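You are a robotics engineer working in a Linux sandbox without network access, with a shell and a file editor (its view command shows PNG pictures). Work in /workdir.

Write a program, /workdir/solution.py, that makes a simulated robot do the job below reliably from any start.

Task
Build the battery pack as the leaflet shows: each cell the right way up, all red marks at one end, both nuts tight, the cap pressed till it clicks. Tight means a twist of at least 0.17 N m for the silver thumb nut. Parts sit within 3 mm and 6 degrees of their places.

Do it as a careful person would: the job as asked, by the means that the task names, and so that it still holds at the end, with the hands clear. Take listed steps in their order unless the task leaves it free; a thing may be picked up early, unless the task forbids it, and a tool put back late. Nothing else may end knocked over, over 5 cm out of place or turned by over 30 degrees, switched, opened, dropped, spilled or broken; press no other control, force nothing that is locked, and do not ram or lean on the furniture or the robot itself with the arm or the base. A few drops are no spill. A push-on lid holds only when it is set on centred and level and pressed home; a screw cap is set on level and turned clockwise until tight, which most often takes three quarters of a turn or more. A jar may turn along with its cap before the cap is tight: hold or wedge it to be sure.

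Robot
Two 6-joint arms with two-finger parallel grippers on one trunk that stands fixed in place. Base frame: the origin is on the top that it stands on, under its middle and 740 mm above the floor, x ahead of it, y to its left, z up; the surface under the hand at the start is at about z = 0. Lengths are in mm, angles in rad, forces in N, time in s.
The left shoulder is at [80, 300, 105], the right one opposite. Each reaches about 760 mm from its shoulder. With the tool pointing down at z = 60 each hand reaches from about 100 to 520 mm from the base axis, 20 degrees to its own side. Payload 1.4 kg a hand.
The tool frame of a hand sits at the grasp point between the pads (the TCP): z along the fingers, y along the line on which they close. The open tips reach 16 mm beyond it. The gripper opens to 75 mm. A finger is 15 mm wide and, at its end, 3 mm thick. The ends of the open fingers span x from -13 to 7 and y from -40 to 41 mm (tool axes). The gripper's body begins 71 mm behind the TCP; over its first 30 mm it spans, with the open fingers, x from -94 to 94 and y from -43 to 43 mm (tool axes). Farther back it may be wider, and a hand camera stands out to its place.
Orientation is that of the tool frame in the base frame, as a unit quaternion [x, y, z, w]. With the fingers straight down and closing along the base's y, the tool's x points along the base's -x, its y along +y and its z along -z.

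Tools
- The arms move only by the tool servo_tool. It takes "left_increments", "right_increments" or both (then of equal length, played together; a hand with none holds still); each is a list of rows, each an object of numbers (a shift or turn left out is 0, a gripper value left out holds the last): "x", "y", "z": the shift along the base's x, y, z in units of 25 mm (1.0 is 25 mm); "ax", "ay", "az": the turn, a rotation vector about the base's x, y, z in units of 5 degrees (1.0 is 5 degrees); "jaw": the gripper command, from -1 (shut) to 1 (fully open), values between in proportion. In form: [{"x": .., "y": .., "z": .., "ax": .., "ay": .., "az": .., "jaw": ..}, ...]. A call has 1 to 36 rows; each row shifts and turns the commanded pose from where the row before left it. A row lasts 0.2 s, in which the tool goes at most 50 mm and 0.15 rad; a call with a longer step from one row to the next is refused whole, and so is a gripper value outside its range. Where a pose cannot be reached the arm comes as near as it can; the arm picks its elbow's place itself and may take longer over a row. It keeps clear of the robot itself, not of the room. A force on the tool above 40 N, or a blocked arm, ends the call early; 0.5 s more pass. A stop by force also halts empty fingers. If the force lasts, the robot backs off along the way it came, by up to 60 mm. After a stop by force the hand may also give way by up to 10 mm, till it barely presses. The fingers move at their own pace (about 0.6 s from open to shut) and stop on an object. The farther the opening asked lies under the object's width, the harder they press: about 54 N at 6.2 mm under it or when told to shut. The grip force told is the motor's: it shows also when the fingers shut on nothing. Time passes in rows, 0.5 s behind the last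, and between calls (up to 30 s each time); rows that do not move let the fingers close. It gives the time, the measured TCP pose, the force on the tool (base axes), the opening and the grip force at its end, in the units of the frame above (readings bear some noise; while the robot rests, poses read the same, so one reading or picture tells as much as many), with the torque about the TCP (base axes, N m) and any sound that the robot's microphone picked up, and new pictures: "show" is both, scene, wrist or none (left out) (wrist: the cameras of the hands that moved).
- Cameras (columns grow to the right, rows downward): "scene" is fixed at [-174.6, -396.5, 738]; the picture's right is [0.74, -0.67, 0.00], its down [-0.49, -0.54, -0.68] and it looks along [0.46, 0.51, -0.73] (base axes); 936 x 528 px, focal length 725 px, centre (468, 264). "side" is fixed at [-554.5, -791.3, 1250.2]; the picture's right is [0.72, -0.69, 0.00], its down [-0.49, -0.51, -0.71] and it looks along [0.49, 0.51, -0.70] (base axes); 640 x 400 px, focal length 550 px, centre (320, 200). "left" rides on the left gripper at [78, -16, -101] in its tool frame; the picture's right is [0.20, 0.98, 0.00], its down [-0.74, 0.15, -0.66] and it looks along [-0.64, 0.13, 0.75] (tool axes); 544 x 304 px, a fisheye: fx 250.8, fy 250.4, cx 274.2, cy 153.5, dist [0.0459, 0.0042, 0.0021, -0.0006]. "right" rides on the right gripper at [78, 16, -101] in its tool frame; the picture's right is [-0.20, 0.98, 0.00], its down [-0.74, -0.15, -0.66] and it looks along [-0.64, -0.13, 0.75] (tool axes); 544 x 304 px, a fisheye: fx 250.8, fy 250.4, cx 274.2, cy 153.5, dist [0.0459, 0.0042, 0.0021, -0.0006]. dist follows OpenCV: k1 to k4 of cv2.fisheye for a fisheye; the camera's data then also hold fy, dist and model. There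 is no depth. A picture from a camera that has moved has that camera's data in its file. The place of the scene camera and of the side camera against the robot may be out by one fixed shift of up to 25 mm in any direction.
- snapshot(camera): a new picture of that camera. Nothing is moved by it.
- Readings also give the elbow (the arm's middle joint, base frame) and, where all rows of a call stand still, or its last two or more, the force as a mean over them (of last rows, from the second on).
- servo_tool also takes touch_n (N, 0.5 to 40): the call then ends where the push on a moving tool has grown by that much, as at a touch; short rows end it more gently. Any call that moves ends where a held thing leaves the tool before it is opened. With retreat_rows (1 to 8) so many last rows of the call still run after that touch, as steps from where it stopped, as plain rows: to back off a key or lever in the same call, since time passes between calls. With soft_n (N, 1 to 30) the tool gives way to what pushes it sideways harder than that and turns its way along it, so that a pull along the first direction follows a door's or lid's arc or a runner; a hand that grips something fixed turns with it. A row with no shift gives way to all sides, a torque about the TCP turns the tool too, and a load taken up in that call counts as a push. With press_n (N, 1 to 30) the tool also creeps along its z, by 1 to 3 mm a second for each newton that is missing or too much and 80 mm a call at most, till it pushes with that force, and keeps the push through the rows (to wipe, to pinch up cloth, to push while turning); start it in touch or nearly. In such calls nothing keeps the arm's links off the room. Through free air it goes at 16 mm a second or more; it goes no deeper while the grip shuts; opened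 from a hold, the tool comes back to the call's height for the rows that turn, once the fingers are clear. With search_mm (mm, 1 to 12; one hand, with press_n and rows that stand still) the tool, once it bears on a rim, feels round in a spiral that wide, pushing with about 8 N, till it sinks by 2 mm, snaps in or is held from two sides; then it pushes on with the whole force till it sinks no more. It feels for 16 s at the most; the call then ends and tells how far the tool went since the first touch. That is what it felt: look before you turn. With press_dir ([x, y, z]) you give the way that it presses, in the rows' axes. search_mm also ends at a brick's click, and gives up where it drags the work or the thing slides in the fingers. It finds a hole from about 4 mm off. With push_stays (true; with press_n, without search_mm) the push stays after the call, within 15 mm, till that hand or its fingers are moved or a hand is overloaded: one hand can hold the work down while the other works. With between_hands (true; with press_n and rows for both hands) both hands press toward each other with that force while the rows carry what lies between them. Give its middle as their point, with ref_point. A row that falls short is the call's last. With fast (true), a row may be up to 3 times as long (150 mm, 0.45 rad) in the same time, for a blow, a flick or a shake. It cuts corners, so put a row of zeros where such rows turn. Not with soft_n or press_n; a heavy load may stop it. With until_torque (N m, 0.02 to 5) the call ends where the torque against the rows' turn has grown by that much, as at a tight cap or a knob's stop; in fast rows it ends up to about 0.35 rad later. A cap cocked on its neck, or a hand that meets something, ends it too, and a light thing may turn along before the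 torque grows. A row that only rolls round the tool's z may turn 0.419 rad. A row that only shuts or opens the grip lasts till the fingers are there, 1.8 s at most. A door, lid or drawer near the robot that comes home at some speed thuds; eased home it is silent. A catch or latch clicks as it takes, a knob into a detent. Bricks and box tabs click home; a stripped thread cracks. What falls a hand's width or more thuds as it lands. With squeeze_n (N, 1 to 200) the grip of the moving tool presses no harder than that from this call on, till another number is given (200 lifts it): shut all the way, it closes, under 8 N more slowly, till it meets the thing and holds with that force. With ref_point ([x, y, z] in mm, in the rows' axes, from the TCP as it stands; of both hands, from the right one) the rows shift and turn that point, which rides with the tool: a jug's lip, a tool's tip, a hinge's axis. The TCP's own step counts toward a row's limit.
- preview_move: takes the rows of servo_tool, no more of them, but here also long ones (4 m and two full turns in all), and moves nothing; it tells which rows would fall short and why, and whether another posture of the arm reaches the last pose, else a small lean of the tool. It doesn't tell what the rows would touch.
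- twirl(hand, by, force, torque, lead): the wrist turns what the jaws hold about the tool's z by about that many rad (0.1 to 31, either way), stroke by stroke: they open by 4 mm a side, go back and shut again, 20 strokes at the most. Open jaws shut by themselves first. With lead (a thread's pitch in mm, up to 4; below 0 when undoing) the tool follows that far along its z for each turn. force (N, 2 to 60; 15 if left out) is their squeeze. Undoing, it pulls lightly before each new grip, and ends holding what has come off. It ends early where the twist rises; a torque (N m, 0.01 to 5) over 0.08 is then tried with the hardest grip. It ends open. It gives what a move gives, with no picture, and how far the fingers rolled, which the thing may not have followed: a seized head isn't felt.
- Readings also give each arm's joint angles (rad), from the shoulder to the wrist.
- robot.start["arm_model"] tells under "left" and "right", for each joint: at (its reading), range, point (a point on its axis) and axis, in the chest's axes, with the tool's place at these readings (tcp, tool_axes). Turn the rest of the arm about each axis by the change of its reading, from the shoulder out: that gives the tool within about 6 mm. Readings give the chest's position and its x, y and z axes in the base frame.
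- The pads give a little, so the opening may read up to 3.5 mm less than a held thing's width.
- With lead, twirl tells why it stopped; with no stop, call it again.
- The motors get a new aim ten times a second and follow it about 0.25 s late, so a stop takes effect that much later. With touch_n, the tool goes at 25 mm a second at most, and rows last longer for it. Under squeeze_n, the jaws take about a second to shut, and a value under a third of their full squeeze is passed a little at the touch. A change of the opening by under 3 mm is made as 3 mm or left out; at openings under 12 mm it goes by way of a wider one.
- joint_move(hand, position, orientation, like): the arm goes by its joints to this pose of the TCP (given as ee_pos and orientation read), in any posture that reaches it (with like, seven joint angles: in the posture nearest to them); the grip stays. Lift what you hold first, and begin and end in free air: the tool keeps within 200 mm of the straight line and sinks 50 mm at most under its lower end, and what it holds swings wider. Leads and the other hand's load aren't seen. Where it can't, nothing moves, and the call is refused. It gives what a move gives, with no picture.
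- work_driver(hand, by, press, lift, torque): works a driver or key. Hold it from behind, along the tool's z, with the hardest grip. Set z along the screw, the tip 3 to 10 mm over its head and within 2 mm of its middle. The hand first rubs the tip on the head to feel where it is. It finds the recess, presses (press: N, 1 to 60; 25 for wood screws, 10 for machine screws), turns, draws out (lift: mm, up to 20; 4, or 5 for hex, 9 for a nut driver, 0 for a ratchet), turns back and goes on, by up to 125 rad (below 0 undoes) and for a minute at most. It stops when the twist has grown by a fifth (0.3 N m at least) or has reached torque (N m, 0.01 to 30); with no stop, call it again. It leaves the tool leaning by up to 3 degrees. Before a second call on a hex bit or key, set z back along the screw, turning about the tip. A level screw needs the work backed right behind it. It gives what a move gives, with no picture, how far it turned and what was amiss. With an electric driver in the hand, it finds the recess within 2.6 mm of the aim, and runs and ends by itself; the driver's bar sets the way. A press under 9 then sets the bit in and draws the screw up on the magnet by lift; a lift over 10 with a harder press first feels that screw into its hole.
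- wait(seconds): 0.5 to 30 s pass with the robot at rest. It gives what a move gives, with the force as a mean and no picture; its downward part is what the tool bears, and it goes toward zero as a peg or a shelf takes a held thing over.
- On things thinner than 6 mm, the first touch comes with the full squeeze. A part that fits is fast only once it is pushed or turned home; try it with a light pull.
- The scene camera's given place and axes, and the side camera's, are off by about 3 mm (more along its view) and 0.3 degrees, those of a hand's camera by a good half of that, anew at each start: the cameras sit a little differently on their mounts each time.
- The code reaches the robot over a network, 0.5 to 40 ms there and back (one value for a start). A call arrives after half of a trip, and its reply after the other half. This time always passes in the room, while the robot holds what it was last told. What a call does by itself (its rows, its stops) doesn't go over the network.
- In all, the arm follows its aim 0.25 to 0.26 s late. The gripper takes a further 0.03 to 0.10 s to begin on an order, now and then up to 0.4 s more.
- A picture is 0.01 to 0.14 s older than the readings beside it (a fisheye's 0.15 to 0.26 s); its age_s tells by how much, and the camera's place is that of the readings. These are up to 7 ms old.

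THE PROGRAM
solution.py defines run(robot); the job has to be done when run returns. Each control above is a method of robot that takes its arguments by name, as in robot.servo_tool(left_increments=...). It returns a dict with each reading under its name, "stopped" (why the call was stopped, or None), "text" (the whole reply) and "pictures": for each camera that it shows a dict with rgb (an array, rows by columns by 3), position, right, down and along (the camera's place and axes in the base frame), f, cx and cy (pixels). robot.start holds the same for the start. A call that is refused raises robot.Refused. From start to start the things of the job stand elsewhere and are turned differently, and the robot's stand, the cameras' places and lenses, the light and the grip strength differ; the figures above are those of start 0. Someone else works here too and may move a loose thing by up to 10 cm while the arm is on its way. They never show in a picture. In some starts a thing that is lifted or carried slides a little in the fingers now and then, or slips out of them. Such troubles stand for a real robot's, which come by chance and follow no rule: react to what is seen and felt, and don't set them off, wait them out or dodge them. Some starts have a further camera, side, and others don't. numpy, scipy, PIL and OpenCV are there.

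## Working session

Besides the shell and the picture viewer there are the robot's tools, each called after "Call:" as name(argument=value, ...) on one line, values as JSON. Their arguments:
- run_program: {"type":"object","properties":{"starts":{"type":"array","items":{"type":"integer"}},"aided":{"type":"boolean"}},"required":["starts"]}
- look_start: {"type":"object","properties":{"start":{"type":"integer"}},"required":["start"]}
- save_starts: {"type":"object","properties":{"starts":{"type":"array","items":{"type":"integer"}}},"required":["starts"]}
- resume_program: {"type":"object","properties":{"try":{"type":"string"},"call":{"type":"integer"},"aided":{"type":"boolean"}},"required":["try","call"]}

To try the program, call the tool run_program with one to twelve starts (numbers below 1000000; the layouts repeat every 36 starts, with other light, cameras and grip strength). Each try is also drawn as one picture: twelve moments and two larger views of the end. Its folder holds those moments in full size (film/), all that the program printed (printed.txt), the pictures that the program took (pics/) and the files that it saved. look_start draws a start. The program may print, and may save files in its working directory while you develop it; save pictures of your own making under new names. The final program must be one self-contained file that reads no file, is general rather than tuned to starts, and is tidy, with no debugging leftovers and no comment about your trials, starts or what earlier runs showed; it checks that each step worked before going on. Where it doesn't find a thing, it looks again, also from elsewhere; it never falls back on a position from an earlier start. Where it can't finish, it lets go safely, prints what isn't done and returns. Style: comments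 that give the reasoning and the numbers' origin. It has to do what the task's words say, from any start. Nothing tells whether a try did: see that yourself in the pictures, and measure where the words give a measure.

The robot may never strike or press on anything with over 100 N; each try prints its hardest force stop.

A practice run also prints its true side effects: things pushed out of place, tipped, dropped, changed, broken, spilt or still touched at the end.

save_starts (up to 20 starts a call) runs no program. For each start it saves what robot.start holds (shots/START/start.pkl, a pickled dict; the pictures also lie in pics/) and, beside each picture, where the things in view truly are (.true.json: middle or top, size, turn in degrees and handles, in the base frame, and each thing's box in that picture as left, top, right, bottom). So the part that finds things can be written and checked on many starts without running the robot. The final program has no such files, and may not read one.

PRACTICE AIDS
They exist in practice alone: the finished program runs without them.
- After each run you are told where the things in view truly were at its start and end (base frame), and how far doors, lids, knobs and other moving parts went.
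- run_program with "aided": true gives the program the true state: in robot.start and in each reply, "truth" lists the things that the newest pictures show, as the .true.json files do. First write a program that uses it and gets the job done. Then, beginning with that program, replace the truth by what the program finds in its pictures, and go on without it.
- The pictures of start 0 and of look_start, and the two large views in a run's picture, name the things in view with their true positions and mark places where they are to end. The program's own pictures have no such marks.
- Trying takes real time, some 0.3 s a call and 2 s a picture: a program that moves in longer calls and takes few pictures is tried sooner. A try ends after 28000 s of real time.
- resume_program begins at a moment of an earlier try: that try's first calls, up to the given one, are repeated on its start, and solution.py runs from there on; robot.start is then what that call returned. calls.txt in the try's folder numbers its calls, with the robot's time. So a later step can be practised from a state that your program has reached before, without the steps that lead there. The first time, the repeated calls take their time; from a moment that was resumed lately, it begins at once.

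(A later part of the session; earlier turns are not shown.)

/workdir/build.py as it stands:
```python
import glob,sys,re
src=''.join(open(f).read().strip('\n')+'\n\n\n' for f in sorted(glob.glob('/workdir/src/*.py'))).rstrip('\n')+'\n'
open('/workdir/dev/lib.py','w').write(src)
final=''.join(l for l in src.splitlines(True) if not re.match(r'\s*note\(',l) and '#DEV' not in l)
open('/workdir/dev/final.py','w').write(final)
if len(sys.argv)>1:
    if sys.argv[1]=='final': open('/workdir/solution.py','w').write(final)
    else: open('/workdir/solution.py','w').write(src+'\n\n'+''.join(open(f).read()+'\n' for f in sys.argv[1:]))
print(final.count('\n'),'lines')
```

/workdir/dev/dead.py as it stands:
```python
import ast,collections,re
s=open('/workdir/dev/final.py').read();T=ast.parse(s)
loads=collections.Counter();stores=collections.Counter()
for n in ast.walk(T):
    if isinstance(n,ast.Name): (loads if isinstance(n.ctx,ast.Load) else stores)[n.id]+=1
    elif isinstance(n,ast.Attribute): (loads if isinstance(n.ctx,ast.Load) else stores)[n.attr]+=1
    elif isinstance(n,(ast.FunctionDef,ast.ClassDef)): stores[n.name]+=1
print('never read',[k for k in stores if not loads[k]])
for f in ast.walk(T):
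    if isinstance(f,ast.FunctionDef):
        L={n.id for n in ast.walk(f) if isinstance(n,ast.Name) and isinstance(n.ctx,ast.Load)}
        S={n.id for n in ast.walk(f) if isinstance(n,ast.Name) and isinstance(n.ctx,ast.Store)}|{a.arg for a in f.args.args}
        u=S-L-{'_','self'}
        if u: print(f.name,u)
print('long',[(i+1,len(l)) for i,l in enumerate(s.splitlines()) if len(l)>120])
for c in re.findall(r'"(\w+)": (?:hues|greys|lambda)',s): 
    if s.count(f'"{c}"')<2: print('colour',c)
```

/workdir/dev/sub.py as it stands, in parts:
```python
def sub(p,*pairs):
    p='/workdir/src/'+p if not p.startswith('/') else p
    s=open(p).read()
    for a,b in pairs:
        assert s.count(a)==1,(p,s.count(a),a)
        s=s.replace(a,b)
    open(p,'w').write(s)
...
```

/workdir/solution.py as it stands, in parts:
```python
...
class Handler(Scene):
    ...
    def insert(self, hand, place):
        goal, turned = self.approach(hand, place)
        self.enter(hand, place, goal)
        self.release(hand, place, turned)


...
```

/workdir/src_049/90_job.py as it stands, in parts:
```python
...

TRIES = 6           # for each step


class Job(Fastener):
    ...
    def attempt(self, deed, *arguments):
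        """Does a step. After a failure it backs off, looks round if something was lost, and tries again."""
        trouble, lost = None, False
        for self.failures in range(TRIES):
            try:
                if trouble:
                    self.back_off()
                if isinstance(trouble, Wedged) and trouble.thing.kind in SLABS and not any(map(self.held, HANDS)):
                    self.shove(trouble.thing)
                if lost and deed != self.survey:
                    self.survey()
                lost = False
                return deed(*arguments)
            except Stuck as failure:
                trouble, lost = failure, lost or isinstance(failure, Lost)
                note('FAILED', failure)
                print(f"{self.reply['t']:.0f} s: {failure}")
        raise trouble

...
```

```bash
cd /workdir && grep -l "Traceback" runs/*/printed.txt runs/*/trace.txt 2>/dev/null | tail -20; cat dev/harness.py dev/xrun.py dev/all.py | head -150; ls v | head -50; ls shots/3 shots/3/pics
```

```text
runs/025_start1/printed.txt
runs/031_start1/printed.txt
runs/032_start1/printed.txt
runs/033_start1/printed.txt
runs/034_start1/printed.txt
import pickle,os,sys,time,json,traceback
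np.set_printoptions(precision=2,suppress=True,linewidth=170)
cv2.setNumThreads(1)
try:
    import ctypes
        for _n in ('openblas_set_num_threads','scipy_openblas_set_num_threads64_','scipy_openblas_set_num_threads','openblas_set_num_threads64_'):
            if hasattr(ctypes.CDLL(_l),_n): getattr(ctypes.CDLL(_l),_n)(1)
except Exception: pass
CAP=3200
class Tap:
    """dev wrapper: counts calls, logs replies"""
    def __init__(s,robot,n=0): s._r=robot;s.start=robot.start;s.Refused=robot.Refused;s.n=n;s.f=open('trace.txt','w')
    def __getattr__(s,name):
        def f(**k):
            r=getattr(s._r,name)(**k);s.n+=1
            if (r.get('t') or 0)>CAP: raise Over
            if name=='preview_move': s.f.write(f"{s.n} preview {r['text'][:150]}\n");return r
            extra=[l for l in r['text'].split('\n') if l.split(':')[0].split('_')[0] not in('t','left','right','chest position','chest axes') and 'joints allow' not in l and 'picture' not in l]
            hs=[h for h in HANDS if h+'_increments' in k or k.get('hand')==h]
            who='>'.join(fr.name for fr in traceback.extract_stack()[:-1] if fr.name not in('run','call','play','<module>') and 'solution' in fr.filename)
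            s.f.write(f"{s.n} t{r.get('t')} {who} n{len(k.get(hs[0]+'_increments',[]))} { {a:b for a,b in k.items() if 'incr' not in a} or ''} "+' '.join(f"{h[0]}{np.round(r[h+'_ee_pos'],1).tolist()} F{np.round(r[h+'_contact_force']).astype(int).tolist()} w{r[h+'_gripper_width']}"+(f" q{np.round(r[h+'_joint angles'],2).tolist()} a{np.round(log(inv(JOB[0].aims[h])@read_pose(r,h)),2).tolist()}" if 'screw' in who and JOB[0] else '') for h in hs)+f" {r['stopped'] or ''} {' | '.join(extra)}\n");s.f.flush()
            return r
        return f
TAP=[None];JOB=[None]
def note(*a):
    t=' '.join(str(x) for x in a);TAP[0].f.write('   # '+t+'\n');TAP[0].f.flush()
_observe=Belief.observe
def _obs(self,view,thing,*a,**k):
    self.aim(view);M0=self.where(thing);C0=view.camera;cov=self.cov.copy()
    J=self.jacobian(thing)-adjoint(inv(M0)@view.camera)@self.camera_jacobian(view.hand);prior=J@self.cov@J.T+fit_floor(thing.shape,carry(inv(M0),C0[:3,3]))
    bl=[(self.where(t),t.kind) for t in self.things if t is not thing]
    f=_observe(self,view,thing,*a,**k)
    if TAP[0] and 'survey' not in [fr.name for fr in traceback.extract_stack()]:
        d=log(inv(M0)@f.pose);os.makedirs('fits',exist_ok=True);n=TAP[0].n;i=len(os.listdir('fits'))
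        note(f"fit{i} {view.hand[0]} {thing.kind} q{f.quality:.2f} n{f.count} {'ok' if f.good else 'BAD'} d{np.round(d[:3],1).tolist()} {np.round(d[3:]/DEG,1).tolist()} sd{np.round(np.sqrt(np.diag(prior))[:3],1).tolist()}")
        v={k:x for k,x in view.__dict__.items() if k not in('unhidden','robot','rgb')};v['camera']=C0;v['rgb']=cv2.imencode('.png',view.rgb)[1]
        pickle.dump(dict(v=v,kind=thing.kind,guess=M0,prior=prior,pose=f.pose,bl=bl,q=f.quality,n=n,held=thing.parent if thing.parent in HANDS else None,true={h:self.true_joints(h,view.joints[h]) for h in HANDS}),open(f'fits/{i:03d}.pkl','wb'))
    return f
Belief.observe=_obs
class _P(pickle.Pickler):
    def persistent_id(s,o):
        if isinstance(o,Tap): return 'robot'
class _U(pickle.Unpickler):
    def persistent_load(s,i): return TAP[0]
    def find_class(s,m,n): return globals()[n] if n in globals() and not m.startswith(('numpy','builtins','cv2')) else super().find_class(m,n)
def keep(job,tag):
    import types
    m=sys.modules.setdefault(Belief.__module__,types.ModuleType(Belief.__module__))
    for k,v in list(globals().items()):
        if isinstance(v,type): setattr(m,k,v)
    st=dict(job.__dict__);st['reply']={k:v for k,v in st['reply'].items() if k!='pictures'};st['ground']=st['ground'].astype(np.float32)
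    os.makedirs('keep',exist_ok=True);_P(open(f'keep/{TAP[0].n:04d}_{tag}.pkl','wb')).dump(st)
def begin(robot,cls):
    """fresh start, or the kept state named in /workdir/resume.txt if this is a resumed try"""
    if robot.start['t']<0.5: TAP[0]=Tap(robot);return cls(TAP[0]),False
    f=open('/workdir/resume.txt').read().strip();TAP[0]=Tap(robot,int(os.path.basename(f)[:4]))
    job=cls.__new__(cls);job.__dict__.update(_U(open(f,'rb')).load());upgrade(job);return job,True
def upgrade(job):
    for t in job.belief.things:
        if t.place: t.place=next(p for p in PLACES if (p.kind,p.x,p.y)==(t.place.kind,t.place.x,t.place.y))
    b=job.belief
    if not hasattr(job,'haunts'): job.haunts=[t.pose[:2,3] for t in b.things if t.parent is None];job.laid=[]
    if not hasattr(job,'raised'): job.raised={t:carry(b.where(t),t.shape.corners) for t in job.loose() if t.kind in SLABS and (carry(b.where(t),t.shape.corners)-t.shape.corners)[:,2].max()>6};job.bare=job.bare.astype(np.uint8);[fill(job.bare,c,1) for c in job.raised.values()]
    if len(b.arms)==48:
        b.arms=np.insert(b.arms,[24]*6+[48]*6,0)
        for ax in (0,1): b.cov=np.insert(b.cov,[24]*6+[48]*6,0,ax)
        for i in [*range(24,30),*range(54,60)]: b.cov[i,i]=1e-4
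        for t in b.things: t.slot=slice(t.slot.start+12,t.slot.stop+12)
def run(robot):
    job,res=begin(robot,Job)
    JOB[0]=job;note('ENV',ENV)
    if not res: job.step=0
    steps=job.steps();times=[]
    try:
        while job.step<min(len(steps),LAST):
            note('STEP',job.step,steps[job.step][0]);t=job.reply['t'];c=time.process_time()
            job.attempt(*steps[job.step][1:])
            job.step+=1;keep(job,f's{job.step}');times.append(round(job.reply['t']-t))
        print('built' if job.step==len(steps) else 'ended',job.reply['t'],'cpu',round(time.process_time()),'MB',__import__('resource').getrusage(0).ru_maxrss>>10)
    except Stuck as e: print('STOPPED at',job.step,steps[job.step][0],e)
    except Over: print('OUT OF TIME at',job.step,steps[job.step][0]);return note('times',times)
    note('times',times)
    if LAST>2: job.attempt(job.finish)
LAST=99
a.png
b.png
c.png
m0.png
m1.png
m10.png
m11.png
m2.png
m3.png
m4.png
m5.png
m6.png
m7.png
m8.png
m9.png
mleft.png
mright.png
o1.txt
o2.txt
obs.pkl
off.pkl
shots/3:
pics
start.pkl

shots/3/pics:
000_left.json
000_left.png
000_left.true.json
000_right.json
000_right.png
000_right.true.json
000_scene.json
000_scene.png
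000_scene.true.json
000_side.json
000_side.png
000_side.true.json
```

```bash
cd /workdir && cat > dev/leaf.py <<'EOF'
import cv2,numpy as np,glob
ims=[]
for s in (0,1,2,3,5,8,13,15,21,26,30,34):
    im=cv2.imread(f'/workdir/shots/{s}/pics/000_scene.png')
    c=cv2.resize(im[0:300,480:936],None,fx=1.0,fy=1.0,interpolation=cv2.INTER_CUBIC);cv2.putText(c,str(s),(3,14),0,.5,(0,255,255));ims.append(c)
cv2.imwrite('/workdir/v/a.png',np.vstack([np.hstack(ims[i:i+4]) for i in range(0,12,4)]))
EOF
./py dev/leaf.py; tail -5 runs/034_start1/printed.txt; ls *.md notes* 2>/dev/null; ls
```

```text
    self.close_in(hand, thing, grip, up)
    ~~~~~~~~~~~~~^^^^^^^^^^^^^^^^^^^^^^^
  File "solution.py", line 1681, in close_in
    raise Lost(f"the {thing.kind} is not where it was")
<run_path>.Lost: the nut is not where it was
build.py
cache
dev
k0.py
lay.py
mont.py
pics
py
runs
shots
solution.py
src
src_042
src_043
src_047
src_049
src_bak1
start0
v
```

View /workdir/v/a.png

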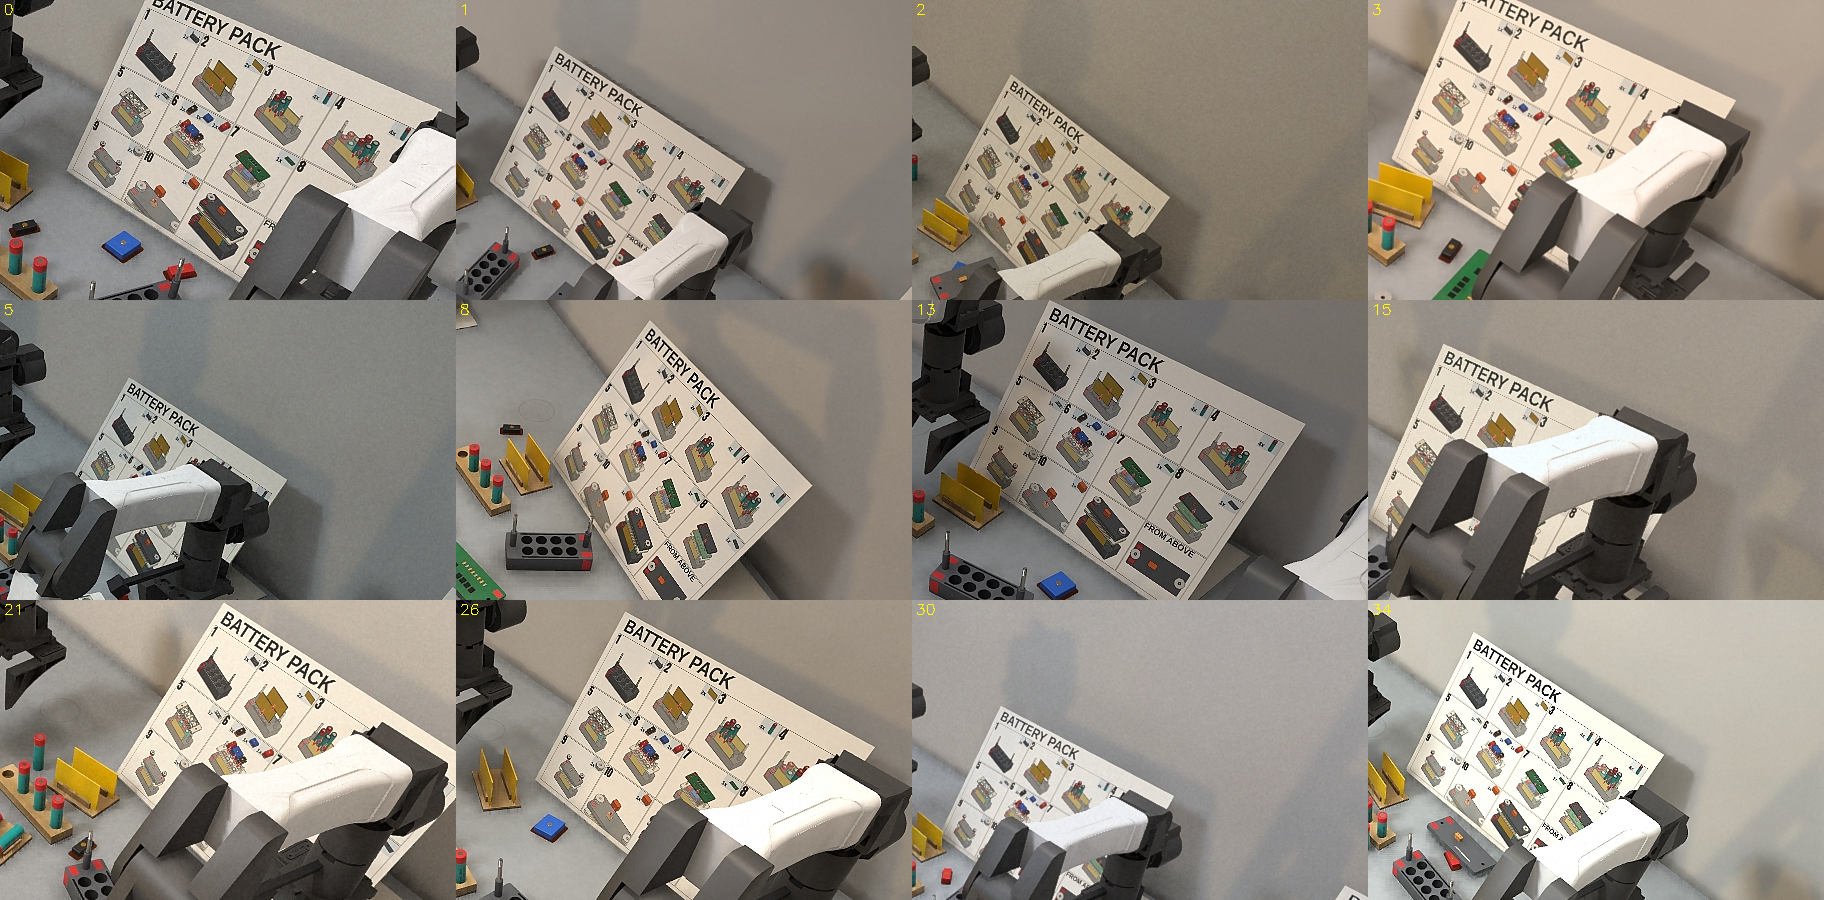

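```bash
cd /workdir; cat > dev/leaf.py <<'EOF'
import cv2,numpy as np,glob
ims=[]
for s,(y,x) in ((13,(60,110)),(0,(65,150))):
    im=cv2.imread(f'/workdir/shots/{s}/pics/000_scene.png')[:,480:]
    ims.append(cv2.resize(im[y:y+150,x:x+280],None,fx=5,fy=5,interpolation=cv2.INTER_CUBIC))
cv2.imwrite('/workdir/v/a.png',np.vstack(ims))
EOF
./py dev/leaf.py
```

```text
(no output)
```

View /workdir/v/a.png

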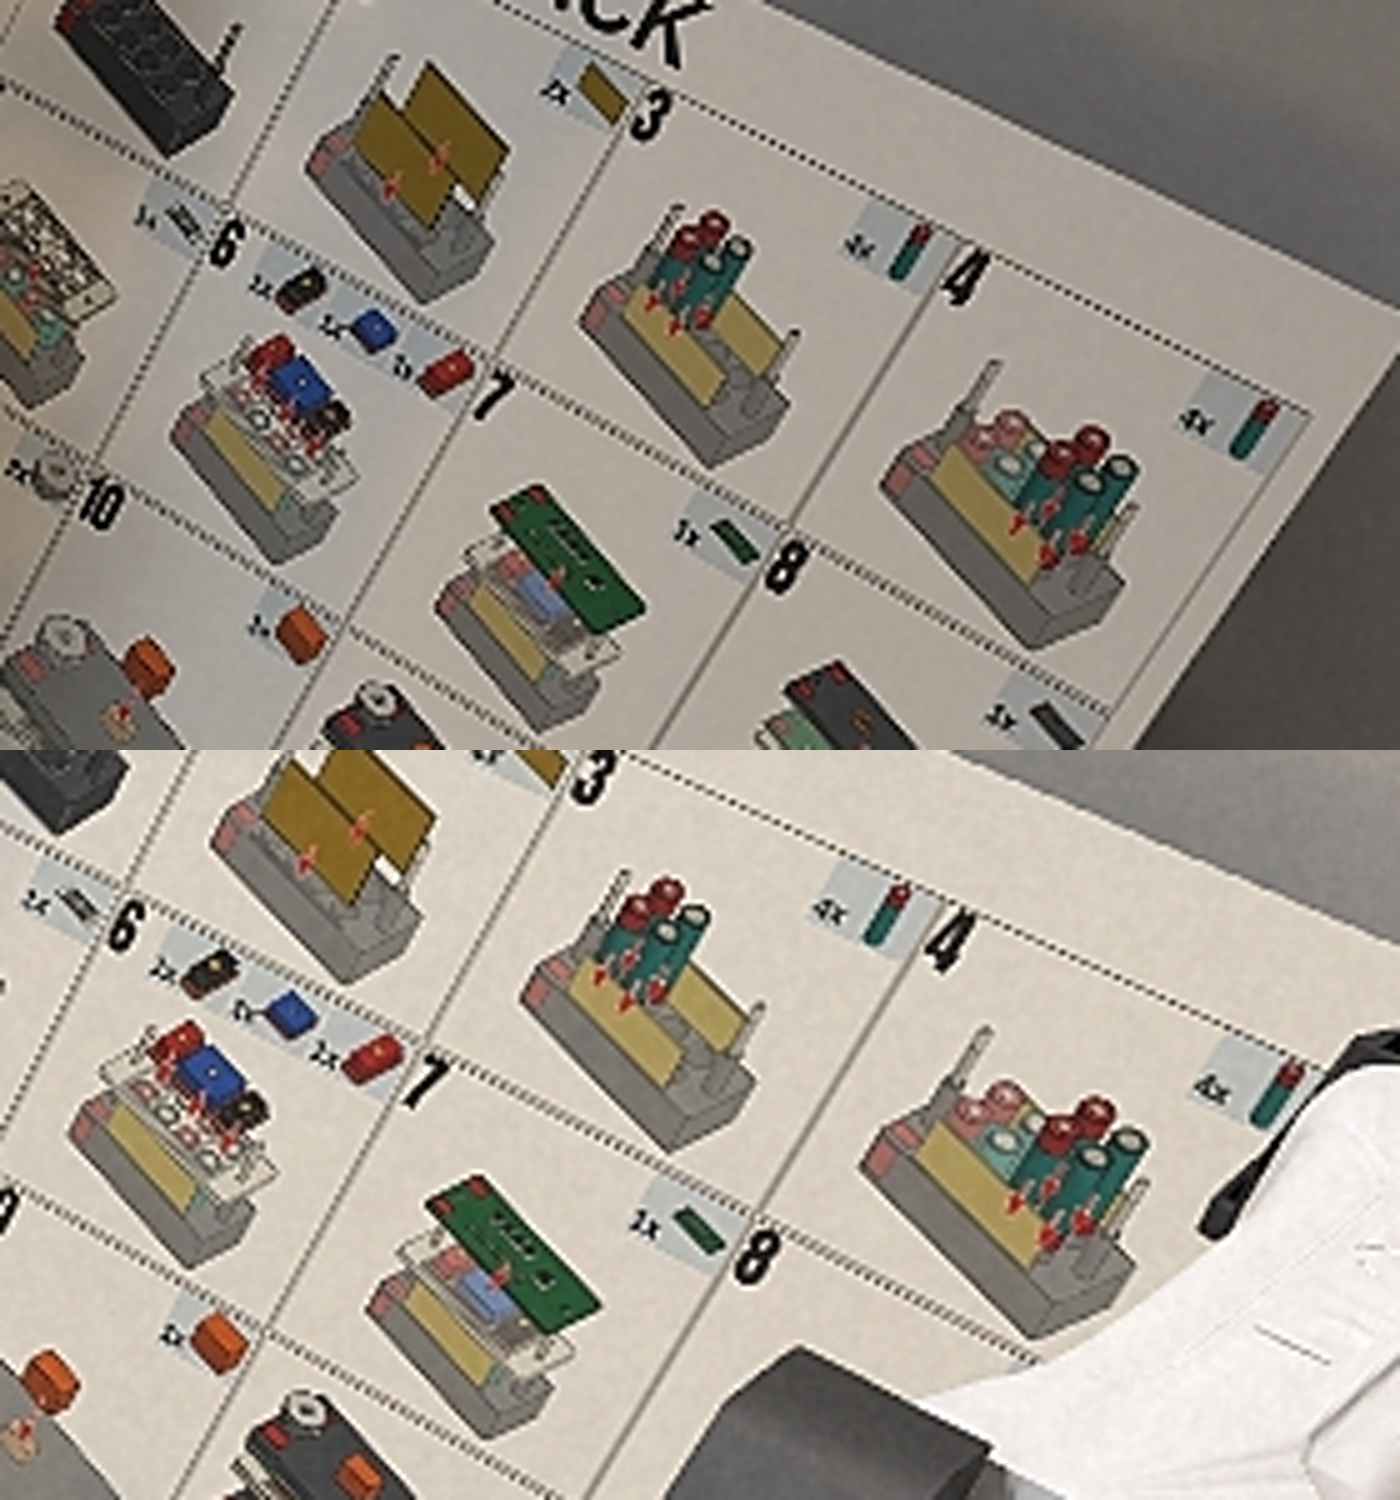

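```bash
cd /workdir && cp -r src src_050 && cat > /tmp/e.py <<'EOF'
import sys;sys.path.insert(0,'/workdir/dev')
from sub import *
sub('90_job.py',
("TRIES = 6           # for each step\n","TRIES = 6           # for each step\nFAILURES = (Stuck, ValueError, IndexError)      # the last two: a picture gave too little to compute with\n"),
("            except Stuck as failure:\n                trouble","            except FAILURES as failure:\n                trouble"),
("    except Stuck as failure:\n        print(f\"Stopped","    except FAILURES as failure:\n        print(f\"Stopped"),
("    except Stuck as failure:\n        print(f\"The hands","    except FAILURES as failure:\n        print(f\"The hands"),
("def run(robot):\n","def run(robot):\n    cv2.setNumThreads(1)        # the pictures are too small to gain by more\n"))
EOF
./py /tmp/e.py && python3 build.py final && tail -50 solution.py && ./py dev/dead.py && ./py -c "
import runpy,numpy as np;m=runpy.run_path('/workdir/solution.py');print(issubclass(np.linalg.LinAlgError,ValueError),m['FAILURES'])" && grep -n -i "note(\|#DEV\|open(\|pickle\|truth" solution.py
```

```text
2617 lines
                self.withdraw(hand, LIFT, EZ if tool[2, 3] < 170 else -tool[:3, 2])
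            elif tool[2, 3] < 170:
                self.withdraw(hand, LIFT)
            self.park(hand)

    def attempt(self, deed, *arguments):
        """Does a step. After a failure it backs off, looks round if something was lost, and tries again."""
        trouble, lost = None, False
        for self.failures in range(TRIES):
            try:
                if trouble:
                    self.back_off()
                if isinstance(trouble, Wedged) and trouble.thing.kind in SLABS and not any(map(self.held, HANDS)):
                    self.shove(trouble.thing)
                if lost and deed != self.survey:
                    self.survey()
                lost = False
                return deed(*arguments)
            except FAILURES as failure:
                trouble, lost = failure, lost or isinstance(failure, Lost)
                print(f"{self.reply['t']:.0f} s: {failure}")
        raise trouble

    def finish(self):
        """Sets down whatever is still held and draws both hands clear."""
        self.back_off()
        for hand in filter(self.held, HANDS):
            thing = self.held(hand)
            poses, prices = self.spots(thing, range(100, 461, 20), range(-400, 401, 20), range(0, 360, 30))
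            if thing.kind == "cell":
                poses = poses @ shift(z=CELL_HALF) @ (FLIP if inv(thing.pose)[2, 3] < 0 else np.eye(4))
            self.relocate(thing, poses, prices)
            self.park(hand)


def run(robot):
    cv2.setNumThreads(1)        # the pictures are too small to gain by more
    job = Job(robot)
    steps = job.steps()
    try:
        while steps:
            job.attempt(*steps[0][1:])
            del steps[0]
        print("The pack is built.")
    except FAILURES as failure:
        print(f"Stopped, as {failure}. Not done:", *(words for words, *_ in steps), sep="\n  ")
    try:
        job.attempt(job.finish)
    except FAILURES as failure:
        print(f"The hands could not be drawn clear, as {failure}.")
never read ['__call__', '_']
grade {'h'}
long []
True (<class '<run_path>.Stuck'>, <class 'ValueError'>, <class 'IndexError'>)
```

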